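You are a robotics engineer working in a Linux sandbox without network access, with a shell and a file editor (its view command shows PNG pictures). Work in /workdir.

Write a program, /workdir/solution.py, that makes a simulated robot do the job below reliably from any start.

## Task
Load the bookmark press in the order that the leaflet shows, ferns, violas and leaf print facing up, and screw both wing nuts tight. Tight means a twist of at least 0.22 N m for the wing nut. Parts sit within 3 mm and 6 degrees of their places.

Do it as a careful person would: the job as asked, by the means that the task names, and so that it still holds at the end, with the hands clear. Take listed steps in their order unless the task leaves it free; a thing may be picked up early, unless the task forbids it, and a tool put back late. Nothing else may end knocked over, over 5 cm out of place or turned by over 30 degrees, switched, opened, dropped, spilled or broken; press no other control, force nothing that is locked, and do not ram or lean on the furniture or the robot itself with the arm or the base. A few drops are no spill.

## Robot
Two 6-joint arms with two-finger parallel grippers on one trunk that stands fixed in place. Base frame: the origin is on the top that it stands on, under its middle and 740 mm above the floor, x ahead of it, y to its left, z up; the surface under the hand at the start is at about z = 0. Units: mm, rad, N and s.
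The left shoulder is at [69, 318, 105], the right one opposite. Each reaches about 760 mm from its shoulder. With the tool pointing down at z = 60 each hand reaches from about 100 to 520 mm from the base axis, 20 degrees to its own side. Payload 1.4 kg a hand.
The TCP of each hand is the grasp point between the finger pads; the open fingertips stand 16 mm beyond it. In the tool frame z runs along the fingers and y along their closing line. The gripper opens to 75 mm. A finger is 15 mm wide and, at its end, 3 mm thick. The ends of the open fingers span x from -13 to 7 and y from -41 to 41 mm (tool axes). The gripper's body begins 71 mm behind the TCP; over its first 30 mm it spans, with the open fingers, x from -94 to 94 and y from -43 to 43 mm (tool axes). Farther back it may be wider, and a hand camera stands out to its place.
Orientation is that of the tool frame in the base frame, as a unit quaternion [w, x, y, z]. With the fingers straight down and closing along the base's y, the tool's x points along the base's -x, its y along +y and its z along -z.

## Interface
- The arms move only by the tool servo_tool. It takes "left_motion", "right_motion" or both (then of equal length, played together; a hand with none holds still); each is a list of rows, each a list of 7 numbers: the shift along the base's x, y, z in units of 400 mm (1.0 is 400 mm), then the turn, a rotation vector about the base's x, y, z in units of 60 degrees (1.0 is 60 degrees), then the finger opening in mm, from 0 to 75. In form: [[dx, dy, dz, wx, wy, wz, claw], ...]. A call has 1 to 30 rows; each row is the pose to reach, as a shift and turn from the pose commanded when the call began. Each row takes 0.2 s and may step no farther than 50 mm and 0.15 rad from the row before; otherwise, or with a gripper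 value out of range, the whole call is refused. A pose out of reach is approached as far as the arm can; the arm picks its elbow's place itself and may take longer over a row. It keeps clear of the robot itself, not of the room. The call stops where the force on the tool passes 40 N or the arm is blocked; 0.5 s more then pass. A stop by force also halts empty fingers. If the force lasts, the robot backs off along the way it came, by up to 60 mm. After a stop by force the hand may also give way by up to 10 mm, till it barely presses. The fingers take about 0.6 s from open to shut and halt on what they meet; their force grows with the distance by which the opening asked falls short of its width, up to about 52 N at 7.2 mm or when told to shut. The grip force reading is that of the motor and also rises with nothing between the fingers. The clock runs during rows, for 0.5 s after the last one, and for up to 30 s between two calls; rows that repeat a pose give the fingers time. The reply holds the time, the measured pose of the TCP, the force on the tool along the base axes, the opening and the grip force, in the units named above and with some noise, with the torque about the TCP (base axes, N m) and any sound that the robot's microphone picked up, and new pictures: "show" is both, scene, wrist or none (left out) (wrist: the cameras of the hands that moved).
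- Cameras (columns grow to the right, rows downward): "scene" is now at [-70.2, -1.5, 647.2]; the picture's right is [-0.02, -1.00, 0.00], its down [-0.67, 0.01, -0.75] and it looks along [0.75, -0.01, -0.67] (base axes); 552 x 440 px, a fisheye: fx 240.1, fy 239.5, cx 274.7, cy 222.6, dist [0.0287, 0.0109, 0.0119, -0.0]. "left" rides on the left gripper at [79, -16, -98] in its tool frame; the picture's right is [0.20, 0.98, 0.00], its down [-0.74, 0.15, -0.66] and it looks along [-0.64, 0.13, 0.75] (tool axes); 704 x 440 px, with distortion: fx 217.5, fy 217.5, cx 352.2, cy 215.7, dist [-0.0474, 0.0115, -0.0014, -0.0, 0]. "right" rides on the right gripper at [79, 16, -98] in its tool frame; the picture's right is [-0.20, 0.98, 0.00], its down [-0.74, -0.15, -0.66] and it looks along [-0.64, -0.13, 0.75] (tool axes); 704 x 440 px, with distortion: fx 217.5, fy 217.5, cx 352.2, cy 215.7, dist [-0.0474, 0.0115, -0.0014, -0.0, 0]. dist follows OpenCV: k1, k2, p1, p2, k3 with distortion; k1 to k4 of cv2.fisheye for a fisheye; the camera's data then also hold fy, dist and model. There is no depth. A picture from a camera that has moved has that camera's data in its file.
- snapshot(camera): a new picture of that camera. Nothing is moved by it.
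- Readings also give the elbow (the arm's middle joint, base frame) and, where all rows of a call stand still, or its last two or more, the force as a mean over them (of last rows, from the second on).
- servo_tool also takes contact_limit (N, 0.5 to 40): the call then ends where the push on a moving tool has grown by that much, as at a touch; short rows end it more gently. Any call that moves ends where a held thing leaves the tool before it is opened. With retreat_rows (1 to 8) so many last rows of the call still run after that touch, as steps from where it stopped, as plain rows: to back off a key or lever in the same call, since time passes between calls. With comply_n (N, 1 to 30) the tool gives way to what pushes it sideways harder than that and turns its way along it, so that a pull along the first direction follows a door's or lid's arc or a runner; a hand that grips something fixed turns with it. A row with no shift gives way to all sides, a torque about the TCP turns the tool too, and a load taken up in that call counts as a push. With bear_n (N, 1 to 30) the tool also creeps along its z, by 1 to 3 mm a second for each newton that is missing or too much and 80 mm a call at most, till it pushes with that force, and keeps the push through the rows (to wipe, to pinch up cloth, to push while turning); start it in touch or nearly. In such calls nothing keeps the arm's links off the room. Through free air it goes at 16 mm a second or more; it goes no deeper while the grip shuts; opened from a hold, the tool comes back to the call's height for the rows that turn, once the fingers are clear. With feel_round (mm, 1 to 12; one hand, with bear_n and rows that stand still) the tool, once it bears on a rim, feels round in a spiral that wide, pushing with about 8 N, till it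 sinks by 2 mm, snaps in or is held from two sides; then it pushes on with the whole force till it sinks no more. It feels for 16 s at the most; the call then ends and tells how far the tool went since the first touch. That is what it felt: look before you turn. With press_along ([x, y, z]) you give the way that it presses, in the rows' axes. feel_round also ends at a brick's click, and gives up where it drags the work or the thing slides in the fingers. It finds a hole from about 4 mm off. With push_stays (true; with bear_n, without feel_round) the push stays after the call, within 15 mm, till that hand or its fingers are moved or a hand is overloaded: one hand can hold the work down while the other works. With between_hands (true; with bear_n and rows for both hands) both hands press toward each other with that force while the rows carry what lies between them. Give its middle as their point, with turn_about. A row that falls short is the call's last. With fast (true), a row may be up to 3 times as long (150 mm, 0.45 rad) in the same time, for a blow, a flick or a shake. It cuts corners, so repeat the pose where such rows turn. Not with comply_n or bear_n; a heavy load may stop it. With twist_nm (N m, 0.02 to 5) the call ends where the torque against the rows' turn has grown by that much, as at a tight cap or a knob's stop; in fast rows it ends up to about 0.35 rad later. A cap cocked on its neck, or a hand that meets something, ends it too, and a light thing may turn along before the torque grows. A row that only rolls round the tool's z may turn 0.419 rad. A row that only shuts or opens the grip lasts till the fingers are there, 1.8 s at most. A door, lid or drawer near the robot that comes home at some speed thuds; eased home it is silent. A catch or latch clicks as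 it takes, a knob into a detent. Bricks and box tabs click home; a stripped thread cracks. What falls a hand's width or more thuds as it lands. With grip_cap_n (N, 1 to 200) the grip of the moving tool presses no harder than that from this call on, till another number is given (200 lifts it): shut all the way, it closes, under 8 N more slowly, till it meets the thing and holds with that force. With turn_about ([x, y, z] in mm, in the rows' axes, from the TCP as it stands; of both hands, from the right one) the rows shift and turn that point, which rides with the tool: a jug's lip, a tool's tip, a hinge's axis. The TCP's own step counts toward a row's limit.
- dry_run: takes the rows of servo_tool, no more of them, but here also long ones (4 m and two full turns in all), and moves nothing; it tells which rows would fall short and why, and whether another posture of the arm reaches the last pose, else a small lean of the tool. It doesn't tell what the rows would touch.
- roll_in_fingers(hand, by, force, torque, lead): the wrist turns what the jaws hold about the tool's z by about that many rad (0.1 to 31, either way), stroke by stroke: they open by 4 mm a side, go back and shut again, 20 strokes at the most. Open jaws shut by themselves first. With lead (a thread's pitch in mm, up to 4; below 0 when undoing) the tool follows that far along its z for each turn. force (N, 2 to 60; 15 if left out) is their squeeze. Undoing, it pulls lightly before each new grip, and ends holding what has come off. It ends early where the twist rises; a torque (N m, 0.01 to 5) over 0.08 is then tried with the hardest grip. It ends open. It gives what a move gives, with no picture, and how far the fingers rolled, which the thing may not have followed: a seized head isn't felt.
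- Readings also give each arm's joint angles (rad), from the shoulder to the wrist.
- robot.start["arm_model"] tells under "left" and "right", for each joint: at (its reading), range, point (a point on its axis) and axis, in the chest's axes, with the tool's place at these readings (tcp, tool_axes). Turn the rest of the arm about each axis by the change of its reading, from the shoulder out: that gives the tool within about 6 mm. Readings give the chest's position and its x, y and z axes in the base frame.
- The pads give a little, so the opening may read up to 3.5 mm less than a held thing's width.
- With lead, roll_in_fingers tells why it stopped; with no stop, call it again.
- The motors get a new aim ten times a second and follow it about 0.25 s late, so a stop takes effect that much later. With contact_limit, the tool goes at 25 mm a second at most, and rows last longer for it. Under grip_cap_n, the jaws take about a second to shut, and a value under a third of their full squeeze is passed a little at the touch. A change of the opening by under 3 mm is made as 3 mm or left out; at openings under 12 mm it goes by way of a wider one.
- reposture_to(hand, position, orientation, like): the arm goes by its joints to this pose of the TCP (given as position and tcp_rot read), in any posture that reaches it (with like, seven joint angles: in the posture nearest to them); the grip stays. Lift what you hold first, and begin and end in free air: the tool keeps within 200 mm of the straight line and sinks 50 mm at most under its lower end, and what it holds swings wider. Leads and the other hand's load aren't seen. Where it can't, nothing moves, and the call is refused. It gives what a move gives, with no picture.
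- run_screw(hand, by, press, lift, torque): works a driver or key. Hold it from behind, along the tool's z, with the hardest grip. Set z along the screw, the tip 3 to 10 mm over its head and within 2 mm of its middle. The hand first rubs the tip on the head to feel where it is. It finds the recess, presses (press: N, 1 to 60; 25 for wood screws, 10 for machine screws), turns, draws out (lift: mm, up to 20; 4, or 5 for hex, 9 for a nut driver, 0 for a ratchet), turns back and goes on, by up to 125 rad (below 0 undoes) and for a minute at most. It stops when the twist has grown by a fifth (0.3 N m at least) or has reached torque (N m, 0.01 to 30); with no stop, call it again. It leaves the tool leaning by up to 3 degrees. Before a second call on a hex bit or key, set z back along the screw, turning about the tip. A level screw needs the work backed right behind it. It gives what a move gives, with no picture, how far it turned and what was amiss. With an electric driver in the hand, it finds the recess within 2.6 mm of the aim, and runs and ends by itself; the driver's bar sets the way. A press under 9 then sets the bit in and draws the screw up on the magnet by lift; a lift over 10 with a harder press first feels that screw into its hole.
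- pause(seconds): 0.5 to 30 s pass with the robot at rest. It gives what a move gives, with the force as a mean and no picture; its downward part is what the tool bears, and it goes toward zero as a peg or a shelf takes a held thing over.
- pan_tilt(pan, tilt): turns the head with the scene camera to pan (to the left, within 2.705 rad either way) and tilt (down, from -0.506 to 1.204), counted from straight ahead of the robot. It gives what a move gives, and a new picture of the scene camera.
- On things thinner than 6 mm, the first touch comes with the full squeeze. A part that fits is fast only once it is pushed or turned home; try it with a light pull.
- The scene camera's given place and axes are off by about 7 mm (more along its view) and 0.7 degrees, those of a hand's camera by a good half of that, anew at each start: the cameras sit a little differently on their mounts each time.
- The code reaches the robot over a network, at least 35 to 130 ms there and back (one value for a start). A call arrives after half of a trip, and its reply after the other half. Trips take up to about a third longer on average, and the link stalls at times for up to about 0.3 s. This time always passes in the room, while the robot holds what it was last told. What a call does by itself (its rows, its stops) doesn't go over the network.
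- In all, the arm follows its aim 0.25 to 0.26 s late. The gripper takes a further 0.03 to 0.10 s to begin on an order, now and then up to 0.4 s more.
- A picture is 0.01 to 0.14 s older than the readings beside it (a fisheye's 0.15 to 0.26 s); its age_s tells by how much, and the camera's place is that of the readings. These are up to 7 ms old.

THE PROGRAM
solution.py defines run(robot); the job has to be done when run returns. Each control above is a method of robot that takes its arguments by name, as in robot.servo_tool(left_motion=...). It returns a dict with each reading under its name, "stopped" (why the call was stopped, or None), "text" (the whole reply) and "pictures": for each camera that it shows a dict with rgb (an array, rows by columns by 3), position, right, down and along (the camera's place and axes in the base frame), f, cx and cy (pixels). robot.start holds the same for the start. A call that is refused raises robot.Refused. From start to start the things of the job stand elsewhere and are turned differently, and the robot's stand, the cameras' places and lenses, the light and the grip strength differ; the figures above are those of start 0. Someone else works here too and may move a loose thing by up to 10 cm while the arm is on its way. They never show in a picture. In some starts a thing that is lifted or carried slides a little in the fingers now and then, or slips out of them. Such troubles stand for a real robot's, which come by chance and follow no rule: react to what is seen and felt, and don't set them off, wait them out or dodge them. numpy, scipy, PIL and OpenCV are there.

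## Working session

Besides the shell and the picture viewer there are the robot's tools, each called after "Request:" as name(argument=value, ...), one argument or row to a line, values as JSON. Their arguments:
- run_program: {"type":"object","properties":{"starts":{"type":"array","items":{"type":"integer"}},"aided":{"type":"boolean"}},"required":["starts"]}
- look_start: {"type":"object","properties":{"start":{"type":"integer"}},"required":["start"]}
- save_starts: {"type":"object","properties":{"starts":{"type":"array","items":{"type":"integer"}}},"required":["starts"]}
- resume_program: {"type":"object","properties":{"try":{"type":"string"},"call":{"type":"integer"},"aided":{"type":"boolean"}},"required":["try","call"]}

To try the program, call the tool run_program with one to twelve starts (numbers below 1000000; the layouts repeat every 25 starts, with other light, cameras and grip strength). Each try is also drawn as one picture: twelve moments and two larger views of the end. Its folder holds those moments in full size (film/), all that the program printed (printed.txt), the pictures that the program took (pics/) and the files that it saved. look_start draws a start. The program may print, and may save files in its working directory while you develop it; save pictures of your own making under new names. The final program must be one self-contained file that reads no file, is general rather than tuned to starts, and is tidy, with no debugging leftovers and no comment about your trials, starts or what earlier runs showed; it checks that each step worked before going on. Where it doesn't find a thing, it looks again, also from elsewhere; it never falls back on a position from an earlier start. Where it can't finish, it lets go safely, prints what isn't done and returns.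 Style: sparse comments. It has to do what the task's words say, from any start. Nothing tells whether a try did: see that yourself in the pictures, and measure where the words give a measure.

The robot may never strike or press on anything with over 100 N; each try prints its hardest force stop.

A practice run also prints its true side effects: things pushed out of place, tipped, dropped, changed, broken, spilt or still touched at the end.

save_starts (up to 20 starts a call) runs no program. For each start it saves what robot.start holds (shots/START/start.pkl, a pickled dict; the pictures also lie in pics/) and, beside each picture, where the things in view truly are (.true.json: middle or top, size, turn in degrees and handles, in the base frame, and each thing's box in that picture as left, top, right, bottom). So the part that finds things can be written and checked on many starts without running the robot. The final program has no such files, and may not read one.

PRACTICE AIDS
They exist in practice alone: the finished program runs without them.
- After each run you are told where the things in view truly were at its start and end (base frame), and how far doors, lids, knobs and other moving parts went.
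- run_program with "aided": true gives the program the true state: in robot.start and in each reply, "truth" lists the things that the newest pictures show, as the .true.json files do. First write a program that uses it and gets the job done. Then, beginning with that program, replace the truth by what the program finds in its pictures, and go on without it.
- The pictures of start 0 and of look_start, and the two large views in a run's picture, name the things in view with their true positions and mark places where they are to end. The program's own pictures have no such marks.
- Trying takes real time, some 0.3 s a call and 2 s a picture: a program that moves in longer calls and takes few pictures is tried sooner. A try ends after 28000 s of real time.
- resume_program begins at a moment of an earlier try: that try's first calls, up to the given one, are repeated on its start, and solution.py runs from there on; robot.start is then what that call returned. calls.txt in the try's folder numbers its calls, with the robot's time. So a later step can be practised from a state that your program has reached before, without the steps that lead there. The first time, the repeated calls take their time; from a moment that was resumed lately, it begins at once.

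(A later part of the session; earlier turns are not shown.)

Request:
run_program(
  starts=[4,5,9,2,0,8],
  aided=true,
)

```text
start 4: the program ran to its end; ended at 181 s after 122 calls; force stops 0; side effects: none; picture: runs/007_start4/film.png
truly, at the start (base frame, mm): bookmark press base middle [285.0, -94.0, 29.0], turned -93.0 degrees; fern blotter middle [232.0, 179.0, 18.0], turned -14.0 degrees; corrugated spacer middle [298.0, -289.0, 18.0], turned 9.0 degrees; viola blotter middle [212.0, 102.0, 18.0], turned -14.0 degrees; corrugated spacer middle [251.0, 257.0, 18.0], turned -14.0 degrees; press top board middle [238.0, -367.0, 20.0], turned -12.0 degrees; wide washer middle [388.0, -35.0, 19.0], turned -86.0 degrees; wide washer middle [391.0, -79.0, 19.0], turned -86.0 degrees; wing nut middle [190.0, -140.0, 9.0], turned 164.0 degrees; wing nut middle [433.0, -44.0, 9.0], turned 36.0 degrees; press board rest middle [304.0, -329.0, 8.0], turned -81.0 degrees; blotter rest middle [232.0, 179.0, 8.0], turned -104.0 degrees; wing nut board middle [389.0, -57.0, 10.0], turned -86.0 degrees; leaflet middle [615.0, -107.0, 133.0], turned -81.0 degrees; yard pothos middle [687.0, 505.0, 87.0], turned -95.0 degrees
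truly, at the end (base frame, mm): bookmark press base middle [285.0, -94.0, 29.0], turned -93.0 degrees; fern blotter middle [232.0, 179.0, 18.0], turned -14.0 degrees; corrugated spacer middle [298.0, -289.0, 18.0], turned 9.0 degrees; viola blotter middle [212.0, 102.0, 18.0], turned -14.0 degrees; corrugated spacer middle [251.0, 257.0, 18.0], turned -14.0 degrees; press top board middle [238.0, -367.0, 20.0], turned -12.0 degrees; wide washer middle [388.0, -35.0, 19.0], turned -86.0 degrees; wide washer middle [391.0, -79.0, 19.0], turned -86.0 degrees; wing nut middle [190.0, -140.0, 9.0], turned 164.0 degrees; wing nut middle [433.0, -44.0, 9.0], turned 36.0 degrees; press board rest middle [304.0, -329.0, 8.0], turned -81.0 degrees; blotter rest middle [232.0, 179.0, 8.0], turned -104.0 degrees; wing nut board middle [389.0, -57.0, 10.0], turned -86.0 degrees; leaflet middle [615.0, -107.0, 133.0], turned -81.0 degrees
True
True
[1.64 0.69 0.86 0.47 0.61 0.82 0.32]
[1.44 1.1  0.73 1.42 1.51 0.77 1.26]
[0.7  0.34 1.09 0.69 0.51 0.51 0.51]
[2.26 0.8  0.88 1.16 1.29 0.63 0.7 ]
[2.67 0.98 0.97 0.93 0.85 1.07 1.15]
[2.8  0.38 0.88 1.01 1.12 0.36 0.45]
[1.12 0.49 0.57 0.52 0.41 0.41 0.41]
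[0.65 0.51 0.39 0.81 0.62 0.48 0.43]
cpu 2

start 5: the program ran to its end; ended at 190 s after 121 calls; force stops 0; side effects: none; picture: runs/007_start5/film.png
truly, at the start (base frame, mm): bookmark press base middle [163.0, 111.0, 29.0], turned 110.0 degrees; fern blotter middle [230.0, 375.0, 18.0], turned 5.0 degrees; corrugated spacer middle [202.0, -85.0, 18.0], turned 6.0 degrees; viola blotter middle [237.0, 296.0, 18.0], turned 5.0 degrees; corrugated spacer middle [224.0, 455.0, 18.0], turned 5.0 degrees; press top board middle [149.0, -160.0, 21.0], turned -17.0 degrees; wide washer middle [354.0, 55.0, 19.0], turned -91.0 degrees; wing nut middle [416.0, 197.0, 9.0], turned -12.0 degrees; wing nut middle [419.0, 27.0, 9.0], turned 106.0 degrees; blotter rest middle [230.0, 375.0, 8.0], turned -85.0 degrees; leaflet middle [603.0, 170.0, 133.0], turned -74.0 degrees; press board rest middle [206.0, -124.0, 8.0], turned -84.0 degrees; wing nut board middle [354.0, 33.0, 10.0], turned -91.0 degrees; yard pilea middle [677.0, -495.0, 98.0], turned -162.0 degrees
truly, at the end (base frame, mm): bookmark press base middle [163.0, 111.0, 29.0], turned 110.0 degrees; fern blotter middle [230.0, 375.0, 18.0], turned 5.0 degrees; corrugated spacer middle [202.0, -85.0, 18.0], turned 6.0 degrees; viola blotter middle [237.0, 296.0, 18.0], turned 5.0 degrees; corrugated spacer middle [224.0, 455.0, 18.0], turned 5.0 degrees; press top board middle [149.0, -160.0, 21.0], turned -17.0 degrees; wide washer middle [354.0, 55.0, 19.0], turned -91.0 degrees; wide washer middle [354.0, 11.0, 19.0], turned -91.0 degrees; wing nut middle [416.0, 197.0, 9.0], turned -12.0 degrees; wing nut middle [419.0, 27.0, 9.0], turned 106.0 degrees; blotter rest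 middle [230.0, 375.0, 8.0], turned -85.0 degrees; press board rest middle [206.0, -124.0, 8.0], turned -84.0 degrees; wing nut board middle [354.0, 33.0, 10.0], turned -91.0 degrees; leaflet middle [603.0, 170.0, 133.0], turned -74.0 degrees
True
True
[2.69 1.72 1.2  2.44 2.19 1.32 1.06]
[1.17 0.6  0.82 0.82 0.8  0.67 0.72]
[3.74 0.45 0.93 1.29 4.11 1.24 1.36]
[1.03 0.88 0.96 0.77 0.64 0.98 1.04]
[1.84 0.6  1.82 1.41 0.8  1.29 0.92]
[1.99 1.02 0.54 0.54 0.54 0.54 1.55]
[0.59 0.98 0.47 0.5  0.66 0.84 0.65]
[1.45 0.75 0.83 0.65 1.14 0.42 1.95]
cpu 2

start 9: the program ran to its end; ended at 179 s after 120 calls; force stops 0; side effects: none; picture: runs/007_start9/film.png
truly, at the start (base frame, mm): bookmark press base middle [171.0, 113.0, 29.0], turned 180.0 degrees; fern blotter middle [307.0, 387.0, 18.0], turned -14.0 degrees; corrugated spacer middle [276.0, -51.0, 18.0], turned -12.0 degrees; viola blotter middle [288.0, 309.0, 18.0], turned -14.0 degrees; corrugated spacer middle [327.0, 465.0, 18.0], turned -14.0 degrees; press top board middle [360.0, -214.0, 6.0], turned 174.0 degrees; wide washer middle [350.0, 162.0, 19.0], turned -73.0 degrees; wide washer middle [363.0, 120.0, 19.0], turned -73.0 degrees; wing nut middle [334.0, 56.0, 8.0], turned 169.0 degrees; wing nut middle [230.0, 49.0, 9.0], turned -31.0 degrees; blotter rest middle [307.0, 387.0, 8.0], turned -104.0 degrees; wing nut board middle [357.0, 141.0, 10.0], turned -73.0 degrees; press board rest middle [268.0, -90.0, 8.0], turned -102.0 degrees; leaflet middle [569.0, 82.0, 133.0], turned -100.0 degrees; yard pilea middle [677.0, -495.0, 98.0], turned -162.0 degrees
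truly, at the end (base frame, mm): bookmark press base middle [171.0, 113.0, 29.0], turned 180.0 degrees; fern blotter middle [307.0, 387.0, 18.0], turned -14.0 degrees; corrugated spacer middle [276.0, -51.0, 18.0], turned -12.0 degrees; viola blotter middle [288.0, 309.0, 18.0], turned -14.0 degrees; corrugated spacer middle [327.0, 465.0, 18.0], turned -14.0 degrees; press top board middle [360.0, -214.0, 6.0], turned 174.0 degrees; wing nut middle [334.0, 56.0, 8.0], turned 169.0 degrees; wing nut middle [230.0, 49.0, 9.0], turned -31.0 degrees; blotter rest middle [307.0, 387.0, 8.0], turned -104.0 degrees; wing nut board middle [357.0, 141.0, 10.0], turned -73.0 degrees; press board rest middle [268.0, -90.0, 8.0], turned -102.0 degrees; leaflet middle [569.0, 82.0, 133.0], turned -100.0 degrees
True
True
[2.15 1.54 1.66 1.73 2.57 1.37 0.95]
[1.78 0.89 1.12 1.4  0.64 0.63 0.77]
[1.68 0.55 0.66 0.21 0.44 0.77 1.09]
[1.51 1.15 0.97 1.23 1.82 0.58 1.51]
[1.21 0.5  0.36 0.35 0.31 1.45 0.92]
[3.4  0.56 0.58 0.69 0.69 1.61 1.3 ]
[1.08 0.59 0.56 1.53 1.16 1.06 0.86]
[1.47 0.8  0.7  0.63 0.51 0.51 0.28]
cpu 2

start 2: the program ran to its end; ended at 188 s after 123 calls; force stops 0; side effects: none; picture: runs/007_start2/film.png
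truly, at the start (base frame, mm): bookmark press base middle [189.0, -216.0, 29.0], turned 103.0 degrees; fern blotter middle [245.0, 45.0, 18.0], turned 3.0 degrees; corrugated spacer middle [305.0, -417.0, 18.0], turned 32.0 degrees; viola blotter middle [248.0, -34.0, 18.0], turned 3.0 degrees; corrugated spacer middle [241.0, 125.0, 18.0], turned 3.0 degrees; press top board middle [348.0, -485.0, 22.0], turned 32.0 degrees; wide washer middle [316.0, -207.0, 19.0], turned -74.0 degrees; wide washer middle [328.0, -249.0, 19.0], turned -74.0 degrees; wing nut middle [447.0, -134.0, 9.0], turned -113.0 degrees; wing nut middle [459.0, -214.0, 9.0], turned -142.0 degrees; wing nut board middle [322.0, -228.0, 10.0], turned -74.0 degrees; press board rest middle [326.0, -451.0, 8.0], turned -58.0 degrees; leaflet middle [613.0, -171.0, 133.0], turned -90.0 degrees; yard pothos middle [687.0, 405.0, 87.0], turned -95.0 degrees; blotter rest middle [245.0, 45.0, 8.0], turned -87.0 degrees
truly, at the end (base frame, mm): bookmark press base middle [189.0, -216.0, 29.0], turned 103.0 degrees; fern blotter middle [245.0, 45.0, 18.0], turned 3.0 degrees; corrugated spacer middle [305.0, -417.0, 18.0], turned 32.0 degrees; viola blotter middle [248.0, -34.0, 18.0], turned 3.0 degrees; corrugated spacer middle [241.0, 125.0, 18.0], turned 3.0 degrees; press top board middle [348.0, -485.0, 22.0], turned 32.0 degrees; wide washer middle [316.0, -207.0, 19.0], turned -74.0 degrees; wide washer middle [328.0, -249.0, 19.0], turned -74.0 degrees; wing nut middle [447.0, -134.0, 9.0], turned -113.0 degrees; wing nut middle [459.0, -214.0, 9.0], turned -142.0 degrees; wing nut board middle [322.0, -228.0, 10.0], turned -74.0 degrees; press board rest middle [326.0, -451.0, 8.0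], turned -58.0 degrees; blotter rest middle [245.0, 45.0, 8.0], turned -87.0 degrees; leaflet middle [613.0, -171.0, 133.0], turned -90.0 degrees
True
True
[3.71 0.63 0.62 0.96 0.67 0.64 0.64]
[1.82 0.29 0.4  0.31 0.31 1.75 0.49]
[1.42 1.02 2.55 2.81 1.17 1.01 0.72]
[3.44 0.47 0.23 0.04 0.04 1.73 1.49]
[0.96 0.5  0.31 0.27 0.26 0.26 0.26]
[1.03 0.87 0.94 0.96 0.5  0.43 0.24]
[2.6  0.86 0.47 1.48 1.38 0.31 0.65]
[2.55 1.41 1.21 0.82 0.49 0.53 0.85]
cpu 2

start 0: the program ran to its end; ended at 199 s after 124 calls; force stops 0; side effects: none; picture: runs/007_start0/film.png
truly, at the start (base frame, mm): bookmark press base middle [309.0, 313.0, 29.0], turned 97.0 degrees; fern blotter middle [498.0, 478.0, 18.0], turned -34.0 degrees; corrugated spacer middle [228.0, 100.0, 18.0], turned -48.0 degrees; viola blotter middle [453.0, 412.0, 18.0], turned -34.0 degrees; corrugated spacer middle [543.0, 545.0, 18.0], turned -34.0 degrees; press top board middle [168.0, 47.0, 22.0], turned -48.0 degrees; wide washer middle [397.0, 204.0, 19.0], turned -133.0 degrees; wing nut middle [388.0, 46.0, 9.0], turned 154.0 degrees; wing nut middle [542.0, 180.0, 9.0], turned 72.0 degrees; yard pilea middle [199.0, -475.0, 98.0], turned 153.0 degrees; blotter rest middle [498.0, 478.0, 8.0], turned -124.0 degrees; leaflet middle [587.0, -29.0, 133.0], turned -131.0 degrees; press board rest middle [198.0, 74.0, 8.0], turned -138.0 degrees
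truly, at the end (base frame, mm): bookmark press base middle [309.0, 313.0, 29.0], turned 97.0 degrees; fern blotter middle [498.0, 478.0, 18.0], turned -34.0 degrees; corrugated spacer middle [228.0, 100.0, 18.0], turned -48.0 degrees; viola blotter middle [453.0, 412.0, 18.0], turned -34.0 degrees; corrugated spacer middle [543.0, 545.0, 18.0], turned -34.0 degrees; press top board middle [168.0, 47.0, 22.0], turned -48.0 degrees; wide washer middle [367.0, 172.0, 19.0], turned -133.0 degrees; wing nut middle [388.0, 46.0, 9.0], turned 154.0 degrees; wing nut middle [542.0, 180.0, 9.0], turned 72.0 degrees; yard pilea middle [199.0, -475.0, 98.0], turned 153.0 degrees; wing nut board middle [382.0, 188.0, 10.0], turned -133.0 degrees; press board rest middle [198.0, 74.0, 8.0], turned -138.0 degrees; blotter rest middle [498.0, 478.0, 8.0], turned -124.0 degrees; leaflet middle [587.0, -29.0, 133.0], turned -131.0 degrees
True
True
[1.83 0.97 0.64 0.61 1.22 0.47 1.58]
[1.47 0.33 1.14 1.24 0.91 0.64 0.96]
[1.52 0.37 0.51 1.43 1.31 1.16 0.83]
[1.78 1.29 0.55 0.85 1.21 1.23 0.75]
[2.62 1.78 1.02 0.56 0.96 0.96 1.53]
[3.05 1.12 0.92 0.68 0.79 3.97 1.68]
[3.72 1.07 1.31 1.36 1.48 1.31 0.36]
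[3.23 1.38 1.4  1.44 0.92 0.92 1.7 ]
cpu 2

start 8: the program ran to its end; ended at 187 s after 124 calls; force stops 0; side effects: none; picture: runs/007_start8/film.png
truly, at the start (base frame, mm): bookmark press base middle [337.0, -218.0, 29.0], turned -41.0 degrees; fern blotter middle [245.0, 29.0, 18.0], turned 41.0 degrees; corrugated spacer middle [422.0, -410.0, 18.0], turned 72.0 degrees; viola blotter middle [298.0, -31.0, 18.0], turned 41.0 degrees; corrugated spacer middle [193.0, 89.0, 18.0], turned 41.0 degrees; press top board middle [498.0, -434.0, 22.0], turned 72.0 degrees; wide washer middle [387.0, -148.0, 19.0], turned -44.0 degrees; wide washer middle [418.0, -178.0, 19.0], turned -44.0 degrees; wing nut middle [187.0, -217.0, 9.0], turned 120.0 degrees; wing nut middle [494.0, -152.0, 9.0], turned 15.0 degrees; wing nut board middle [403.0, -163.0, 10.0], turned -44.0 degrees; press board rest middle [460.0, -422.0, 8.0], turned -18.0 degrees; yard pothos middle [199.0, 489.0, 87.0], turned -50.0 degrees; blotter rest middle [245.0, 29.0, 8.0], turned -49.0 degrees; leaflet middle [576.0, 9.0, 133.0], turned -44.0 degrees
truly, at the end (base frame, mm): bookmark press base middle [337.0, -218.0, 29.0], turned -41.0 degrees; fern blotter middle [245.0, 29.0, 18.0], turned 41.0 degrees; corrugated spacer middle [422.0, -410.0, 18.0], turned 72.0 degrees; viola blotter middle [298.0, -31.0, 18.0], turned 41.0 degrees; corrugated spacer middle [193.0, 89.0, 18.0], turned 41.0 degrees; press top board middle [498.0, -434.0, 22.0], turned 72.0 degrees; wide washer middle [387.0, -148.0, 19.0], turned -44.0 degrees; wide washer middle [418.0, -178.0, 19.0], turned -44.0 degrees; wing nut middle [187.0, -217.0, 9.0], turned 120.0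 degrees; wing nut middle [494.0, -152.0, 9.0], turned 15.0 degrees; yard pothos middle [199.0, 489.0, 87.0], turned -50.0 degrees; wing nut board middle [403.0, -163.0, 10.0], turned -44.0 degrees; press board rest middle [460.0, -422.0, 8.0], turned -18.0 degrees; blotter rest middle [245.0, 29.0, 8.0], turned -49.0 degrees; leaflet middle [576.0, 9.0, 133.0], turned -44.0 degrees
True
True
[1.82 0.68 0.67 1.07 0.99 0.5  0.91]
[2.45 0.98 1.21 0.5  0.42 1.04 1.11]
[2.02 1.29 0.86 1.11 0.87 1.69 0.13]
[2.03 0.53 1.   1.05 0.96 0.75 0.15]
[1.38 0.86 0.75 0.57 0.53 1.26 1.32]
[2.67 1.61 1.06 6.04 1.31 1.55 2.46]
[2.04 0.83 0.24 0.74 0.44 0.44 1.09]
[1.51 1.35 0.39 0.4  0.48 1.27 1.65]
cpu 2
```

```bash
cd /workdir; ls; ls src dev runs; wc -l src/*.py
```

```text
a.png
b.png
dev
maps.png
maps.py
pics
runs
shots
solution.py
src
start0
survey.py
dev:
build.py
e1.py
e2.py
e3.py
fb26.pkl
fb51.pkl
fb76.pkl
fr26.pkl
fr51.pkl
fr76.pkl
grid.py
kin0.py
leaf.py
lib.py
mont.py
t1.py
t2.py
t3.py
t4.py
t5.py
t6.py
t7.py
tail_log.py
v0.py
v1.py
x_lib.py

runs:
002_start1
004_start1
005_start26
006_start26
006_start51
006_start76
007_start0
007_start2
007_start4
007_start5
007_start8
007_start9

src:
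a_geometry.py
b_models.py
c_vision.py
e_hand.py
  158 src/a_geometry.py
  137 src/b_models.py
  181 src/c_vision.py
  142 src/e_hand.py
  618 total
```

```bash
cd /workdir; cat src/a_geometry.py src/b_models.py
```

```text
"""Loads the bookmark press and tightens its wing nuts. Units: mm, rad, N."""
import itertools

import cv2
import numpy as np
from scipy.spatial.transform import Rotation

DEG = np.pi / 180
X, Y, Z = np.eye(3)


class Trouble(Exception):
    """A step did not work; it may be tried again."""


# ---------------------------------------------------------------- geometry

def rot(vector):
    vector = np.asarray(vector, float)
    return Rotation.from_rotvec(vector.reshape(-1, 3)).as_matrix().reshape(vector.shape[:-1] + (3, 3))


def pose(position=(0, 0, 0), axes=np.eye(3)):
    position = np.asarray(position, float)
    T = np.zeros(np.broadcast_shapes(position.shape[:-1], axes.shape[:-2]) + (4, 4))
    T[..., :3, :3], T[..., :3, 3], T[..., 3, 3] = axes, position, 1
    return T


def shift(x=0., y=0., z=0.):
    return pose((x, y, z))


def turn(axis, angle):
    return pose(axes=rot(np.multiply.outer(angle, axis)))


def inv(T):
    back = np.swapaxes(T[..., :3, :3], -1, -2)
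    return pose(-(back @ T[..., :3, 3:])[..., 0], back)


def exp6(step):
    step = np.asarray(step, float)
    return pose(step[..., :3], rot(step[..., 3:]))


def log6(T):
    turned = Rotation.from_matrix(T[..., :3, :3].reshape(-1, 3, 3)).as_rotvec()
    return np.concatenate([T[..., :3, 3], turned.reshape(T.shape[:-2] + (3,))], -1)


def apply(T, points):
    return np.asarray(points, float) @ np.swapaxes(T[..., :3, :3], -1, -2) + (
        T[..., None, :3, 3] if T.ndim > 2 else T[:3, 3])


def norm(vectors):
    return np.linalg.norm(vectors, axis=-1)


def unit(vectors):
    return vectors / (norm(vectors)[..., None] + 1e-12)


def wrap(angle, period=2 * np.pi):
    return (angle + period / 2) % period - period / 2


def level(x, y, z, yaw):
    return pose((x, y, z), rot(Z * yaw))


def yaw_of(T):
    return np.arctan2(T[1, 0], T[0, 0])


def between(A, B, parts):
    turned = log6(pose(axes=B[:3, :3] @ A[:3, :3].T))[3:]
    parts = np.asarray(parts, float)[:, None]
    return pose(A[:3, 3] + parts * (B[:3, 3] - A[:3, 3]), rot(parts * turned) @ A[:3, :3])


DOWN = turn(Y, np.pi)


def downward(yaw=0., pitch=0., lean=0.):
    """Tool axes with the fingers down and the camera looking toward yaw; pitch raises the camera's side."""
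    return turn(Z, yaw) @ turn(X, lean) @ turn(Y, pitch) @ DOWN


# ---------------------------------------------------------------- kinematics

SHOULDER_OUT, UPPER_ARM, FOREARM, FOREARM_BEND, WRIST_LINK = 20., 264., 252.25, .24, 74.
WRIST_TO_TCP = np.array([44., 0., 166.3])
LOWEST = np.array([-2.5, -1.536, .45, -1.536, .3, -2.059])
HIGHEST = np.array([2.5, 2.059, 3.054, 1.536, 2.84, 2.059])


def forward(q, foot):
    """Tool poses and the points shoulder, elbow, forearm's end and wrist for joint angles q."""
    out = np.stack([np.cos(q[..., 0]), np.sin(q[..., 0]), 0 * q[..., 0]], -1)
    pitches = np.cumsum(q[..., 1:4], -1)
    points = [foot + SHOULDER_OUT * out]
    for length, pitch in zip((UPPER_ARM, FOREARM, WRIST_LINK), np.moveaxis(pitches - [0, FOREARM_BEND, 0], -1, 0)):
        points.append(points[-1] + length * (np.sin(pitch)[..., None] * out + np.cos(pitch)[..., None] * Z))
    axes = (rot(q[..., :1] * Z) @ rot(pitches[..., 2:] * Y) @ rot((q[..., 4:5] - np.pi / 2) * X)
            @ rot(q[..., 5:] * Z))
    return pose(points[-1] + axes @ WRIST_TO_TCP, axes), np.stack(points, -2)


def inverse(T, foot):
    axes = T[..., :3, :3]
    wrist = T[..., :3, 3] - axes @ WRIST_TO_TCP - foot
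    heading = np.arctan2(wrist[..., 1], wrist[..., 0])
    local = rot(-heading[..., None] * Z) @ axes
    pitch = np.arctan2(local[..., 0, 2], local[..., 2, 2]) % (2 * np.pi)
    swing = np.arccos(np.clip(local[..., 1, 2], -1, 1))
    roll = np.arctan2(local[..., 1, 0], local[..., 1, 1])
    out = norm(wrist[..., :2]) - SHOULDER_OUT - WRIST_LINK * np.sin(pitch)
    up = wrist[..., 2] - WRIST_LINK * np.cos(pitch)
    bend = np.arccos(np.clip((out ** 2 + up ** 2 - UPPER_ARM ** 2 - FOREARM ** 2) / (2 * UPPER_ARM * FOREARM), -1, 1))
    lift = np.arctan2(out, up) - np.arctan2(FOREARM * np.sin(bend), UPPER_ARM + FOREARM * np.cos(bend))
    elbow = bend + FOREARM_BEND
    return np.stack([heading, lift, elbow, pitch - lift - elbow, swing, roll], -1)


def joint_room(q):
    return np.minimum(q - LOWEST, HIGHEST - q).min(-1)


# Errors of an arm: joint zeros, place and tilt of its foot, seat of the gripper, sag at two joints, play.
ERROR_SPREAD = np.r_[np.array([1.5, 1, 1, 1.5, 3, 3]) * DEG, 5, 5, 2, DEG, DEG, .7, .7, .7, [.25 * DEG] * 3,
                     .3 * DEG, .5 * DEG, .05 * DEG]
PLAY = .1 * DEG


def joint_errors(q, slack, errors):
    extra = np.zeros(q.shape) + errors[:6]
    extra[..., 0] += slack * (PLAY + errors[19])
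    extra[..., 1] += errors[17] * np.sin(q[..., 1])
    extra[..., 3] += errors[18] * np.sin(q[..., 1:4].sum(-1))
    return extra


def foot_error(foot, errors):
    return pose(foot + errors[6:9], rot(np.r_[errors[9:11], 0])) @ pose(-foot)


def true_tool(q, slack, foot, errors):
    return foot_error(foot, errors) @ forward(q + joint_errors(q, slack, errors), foot)[0] @ exp6(errors[11:17])


def joints_for(T, foot, errors):
    q = inverse(inv(foot_error(foot, errors)) @ T @ inv(exp6(errors[11:17])), foot)
    return q - joint_errors(q, 0, errors)


# ---------------------------------------------------------------- shapes of the things

PLATE = np.array([100., 25.])
STUD_X, STUD_RADIUS, STUD_TOP, HOLE_RADIUS, BASE_TOP, REST_TOP = 82., 4., 58., 4.7, 18., 16.
WASHER_RADIUS, WASHER_HOLE, WASHER_THICK, WASHER_X, WASHER_TOP, BOARD_TOP = 12., 4.5, 2., 22., 20., 8.
HUB_RADIUS, HUB_HEIGHT, WING_THICK, NUT_HEIGHT = 8.3, 10., 3., 21.
WING = np.array([(8.3, 2), (13, 3), (20, 11), (20, 17.5), (17.5, 21), (13.5, 20), (8.3, 10)])
THICKNESS = {'fern': 4., 'viola': 4., 'spacer': 4., 'top': 12.}
TIP = 15.7
FINGER_OUTLINE = np.array([(-35.8, 0, -25), (-6.4, 0, 14.5), (4.7, 0, 15), (6.7, 2.1, TIP), (6.75, 7.3, -12.8),
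                           (6.6, 23, -50)])


def edge_rows(points, along, outward, darker=0., weight=1.):
    """Edge samples: point, direction, the way out of the face, whether the face is the darker side, weight."""
    rows = np.zeros((len(points), 11))
    rows[:, :3], rows[:, 3:6], rows[:, 6:9], rows[:, 9], rows[:, 10] = points, along, outward, darker, weight
    return rows


def segment(a, b, outward, count, **kind):
    a, b = np.asarray(a, float), np.asarray(b, float)
    return edge_rows(a + np.outer((np.arange(count) + .5) / count, b - a), unit(b - a), outward, **kind)


def ring(centre, radius, count, **kind):
    angles = np.arange(count) * 2 * np.pi / count
    out = np.c_[np.cos(angles), np.sin(angles), 0 * angles]
    return edge_rows(centre + radius * out, np.cross(Z, out), out, **kind)


def slab_edges(half, top, bottom, eye, step=5., **kind):
    rows = []
    for (normal, along, reach, length), side in itertools.product(((X, Y, *half), (Y, X, *half[::-1])), (1, -1)):
        middle, count = side * reach * normal, max(12, int(2 * length / step))
        facing = side * eye @ normal > reach + 5
        for z in (top, bottom) if facing and top - bottom > 5 else (top,):
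            rows.append(segment(middle - length * along + z * Z, middle + length * along + z * Z, side * normal,
                                count, **(dict(weight=.6) if facing else kind)))
    return rows


def cylinder_sides(centre, radius, low, high, eye, count, **kind):
    toward = (eye - centre) * [1, 1, 0]
    if norm(toward) < radius + 6:
        return []
    back = radius / norm(toward)
    normals = [back * unit(toward) + side * np.sqrt(1 - back ** 2) * np.cross(Z, unit(toward)) for side in (1, -1)]
    return [segment(centre + radius * n + low * Z, centre + radius * n + high * Z, n, count, **kind) for n in normals]


def far_half(rows, eye, share=0.):
    return rows[(rows[:, 6:9] * unit(eye - rows[:, :3])).sum(1) < share]


def plate_edges(thickness):
    def edges(eye):
        holes = [ring(side * STUD_X * X, HOLE_RADIUS, 16, darker=.6, weight=1.3) for side in (1, -1)]
        return np.vstack(slab_edges(PLATE, 0, -thickness, eye) + holes)
    return edges


def stud_edges(side, low, eye):
    centre = side * STUD_X * X
    count = int(np.clip((STUD_TOP - low) / 3, 6, 12))
    return cylinder_sides(centre, STUD_RADIUS - .2, low + 1, STUD_TOP - 1, eye, count, weight=1.3) + [
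        far_half(ring(centre + (STUD_TOP - .3) * Z, STUD_RADIUS - .3, 16, weight=1.3), eye, .1)]


def press_edges(height):
    def edges(eye):
        kind = dict(darker=.6) if height == BASE_TOP else {}
        return np.vstack(slab_edges(PLATE, height - .3, 0, eye, **kind) + stud_edges(1, height, eye)
                         + stud_edges(-1, height, eye))
    return edges


def washer_edges(eye):
    return np.vstack([ring(0 * Z, WASHER_RADIUS, 32), ring(0 * Z, WASHER_HOLE, 12, weight=.7)])


def board_edges(washers):
    def edges(eye):
        rims = [ring(side * WASHER_X * X + WASHER_TOP * Z, WASHER_RADIUS, 20) for side in washers]
        return np.vstack(slab_edges((95., 25.), BOARD_TOP, 0, eye, darker=.4) + rims)
    return edges


def nut_edges(eye):
    rows = cylinder_sides(0 * Z, HUB_RADIUS, 0, HUB_HEIGHT, eye, 6)
    for z, seen in ((0, eye[2] < 0), (HUB_HEIGHT, eye[2] > HUB_HEIGHT)):
        rim = ring(z * Z, HUB_RADIUS, 24)
        if not seen:
            rim = rim[(rim[:, 6:9] * (eye - rim[:, :3])).sum(1) > 0]
        rows.append(rim)
    for side, (a, b) in itertools.product((1, -1), zip(WING[:-1], WING[1:])):
        a, b = np.array([side * a[0], 0, a[1]]), np.array([side * b[0], 0, b[1]])
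        outward = side * np.cross(Y, unit(b - a))
        face = np.sign(eye[1]) * (-1 if outward @ (eye - a) > 0 else 1) * WING_THICK / 2 * Y
        rows.append(segment(a + face, b + face, outward, max(2, int(norm(b - a) / 1.6))))
    rows = np.vstack(rows)
    sight = rows[:, None, :3] + np.arange(1.5, 36, 1.5)[:, None] * unit(eye - rows[:, :3])[:, None]
    return rows[~in_nut(sight, -.4).any(1)]


def in_nut(points, margin=0.):
    x, y, z = np.moveaxis(points, -1, 0)
    hub = (np.hypot(x, y) < HUB_RADIUS + margin) & (abs(z - HUB_HEIGHT / 2) < HUB_HEIGHT / 2 + margin)
    wing = abs(y) < WING_THICK / 2 + margin
    for a, b in zip(WING, np.roll(WING, -1, 0)):
        along = unit(b - a)
        wing &= (abs(x) - a[0]) * along[1] - (z - a[1]) * along[0] < margin
    return hub | wing


def finger_edges(gap):
    rows = []
    for side in (1, -1):
        corners = FINGER_OUTLINE * [1, side, 1] + side * gap / 2 * Y
        for i, (count, outward) in enumerate(((12, -X), (5, Z), (2, Z), (9, side * Y), (7, side * Y))):
            rows.append(segment(corners[i], corners[i + 1], outward, count, darker=1.))
    return lambda eye: np.vstack(rows)


def box_corners(low, high):
    return np.array(list(itertools.product(*zip(low, high))), float)


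def gripper_hulls(gap):
    hulls = [box_corners((-60, -50, -105), (8, 50, -77))]
    for side in (1, -1):
        tip = np.vstack([FINGER_OUTLINE[1:5], (-27, 0, -13), (-27, 7, -13)])
        root = np.vstack([tip[3:], (7, 0, -13), (7, 24, -52), (7, 0, -70), (7, 24, -76), (-70, 0, -70), (-70, 24, -70)])
        hulls += [part * [1, side, 1] + side * gap / 2 * Y for part in (tip, root)]
    return hulls + [box_corners((-20, gap / 2 - 40, -80), (7, gap / 2 + 24, -68))]
```

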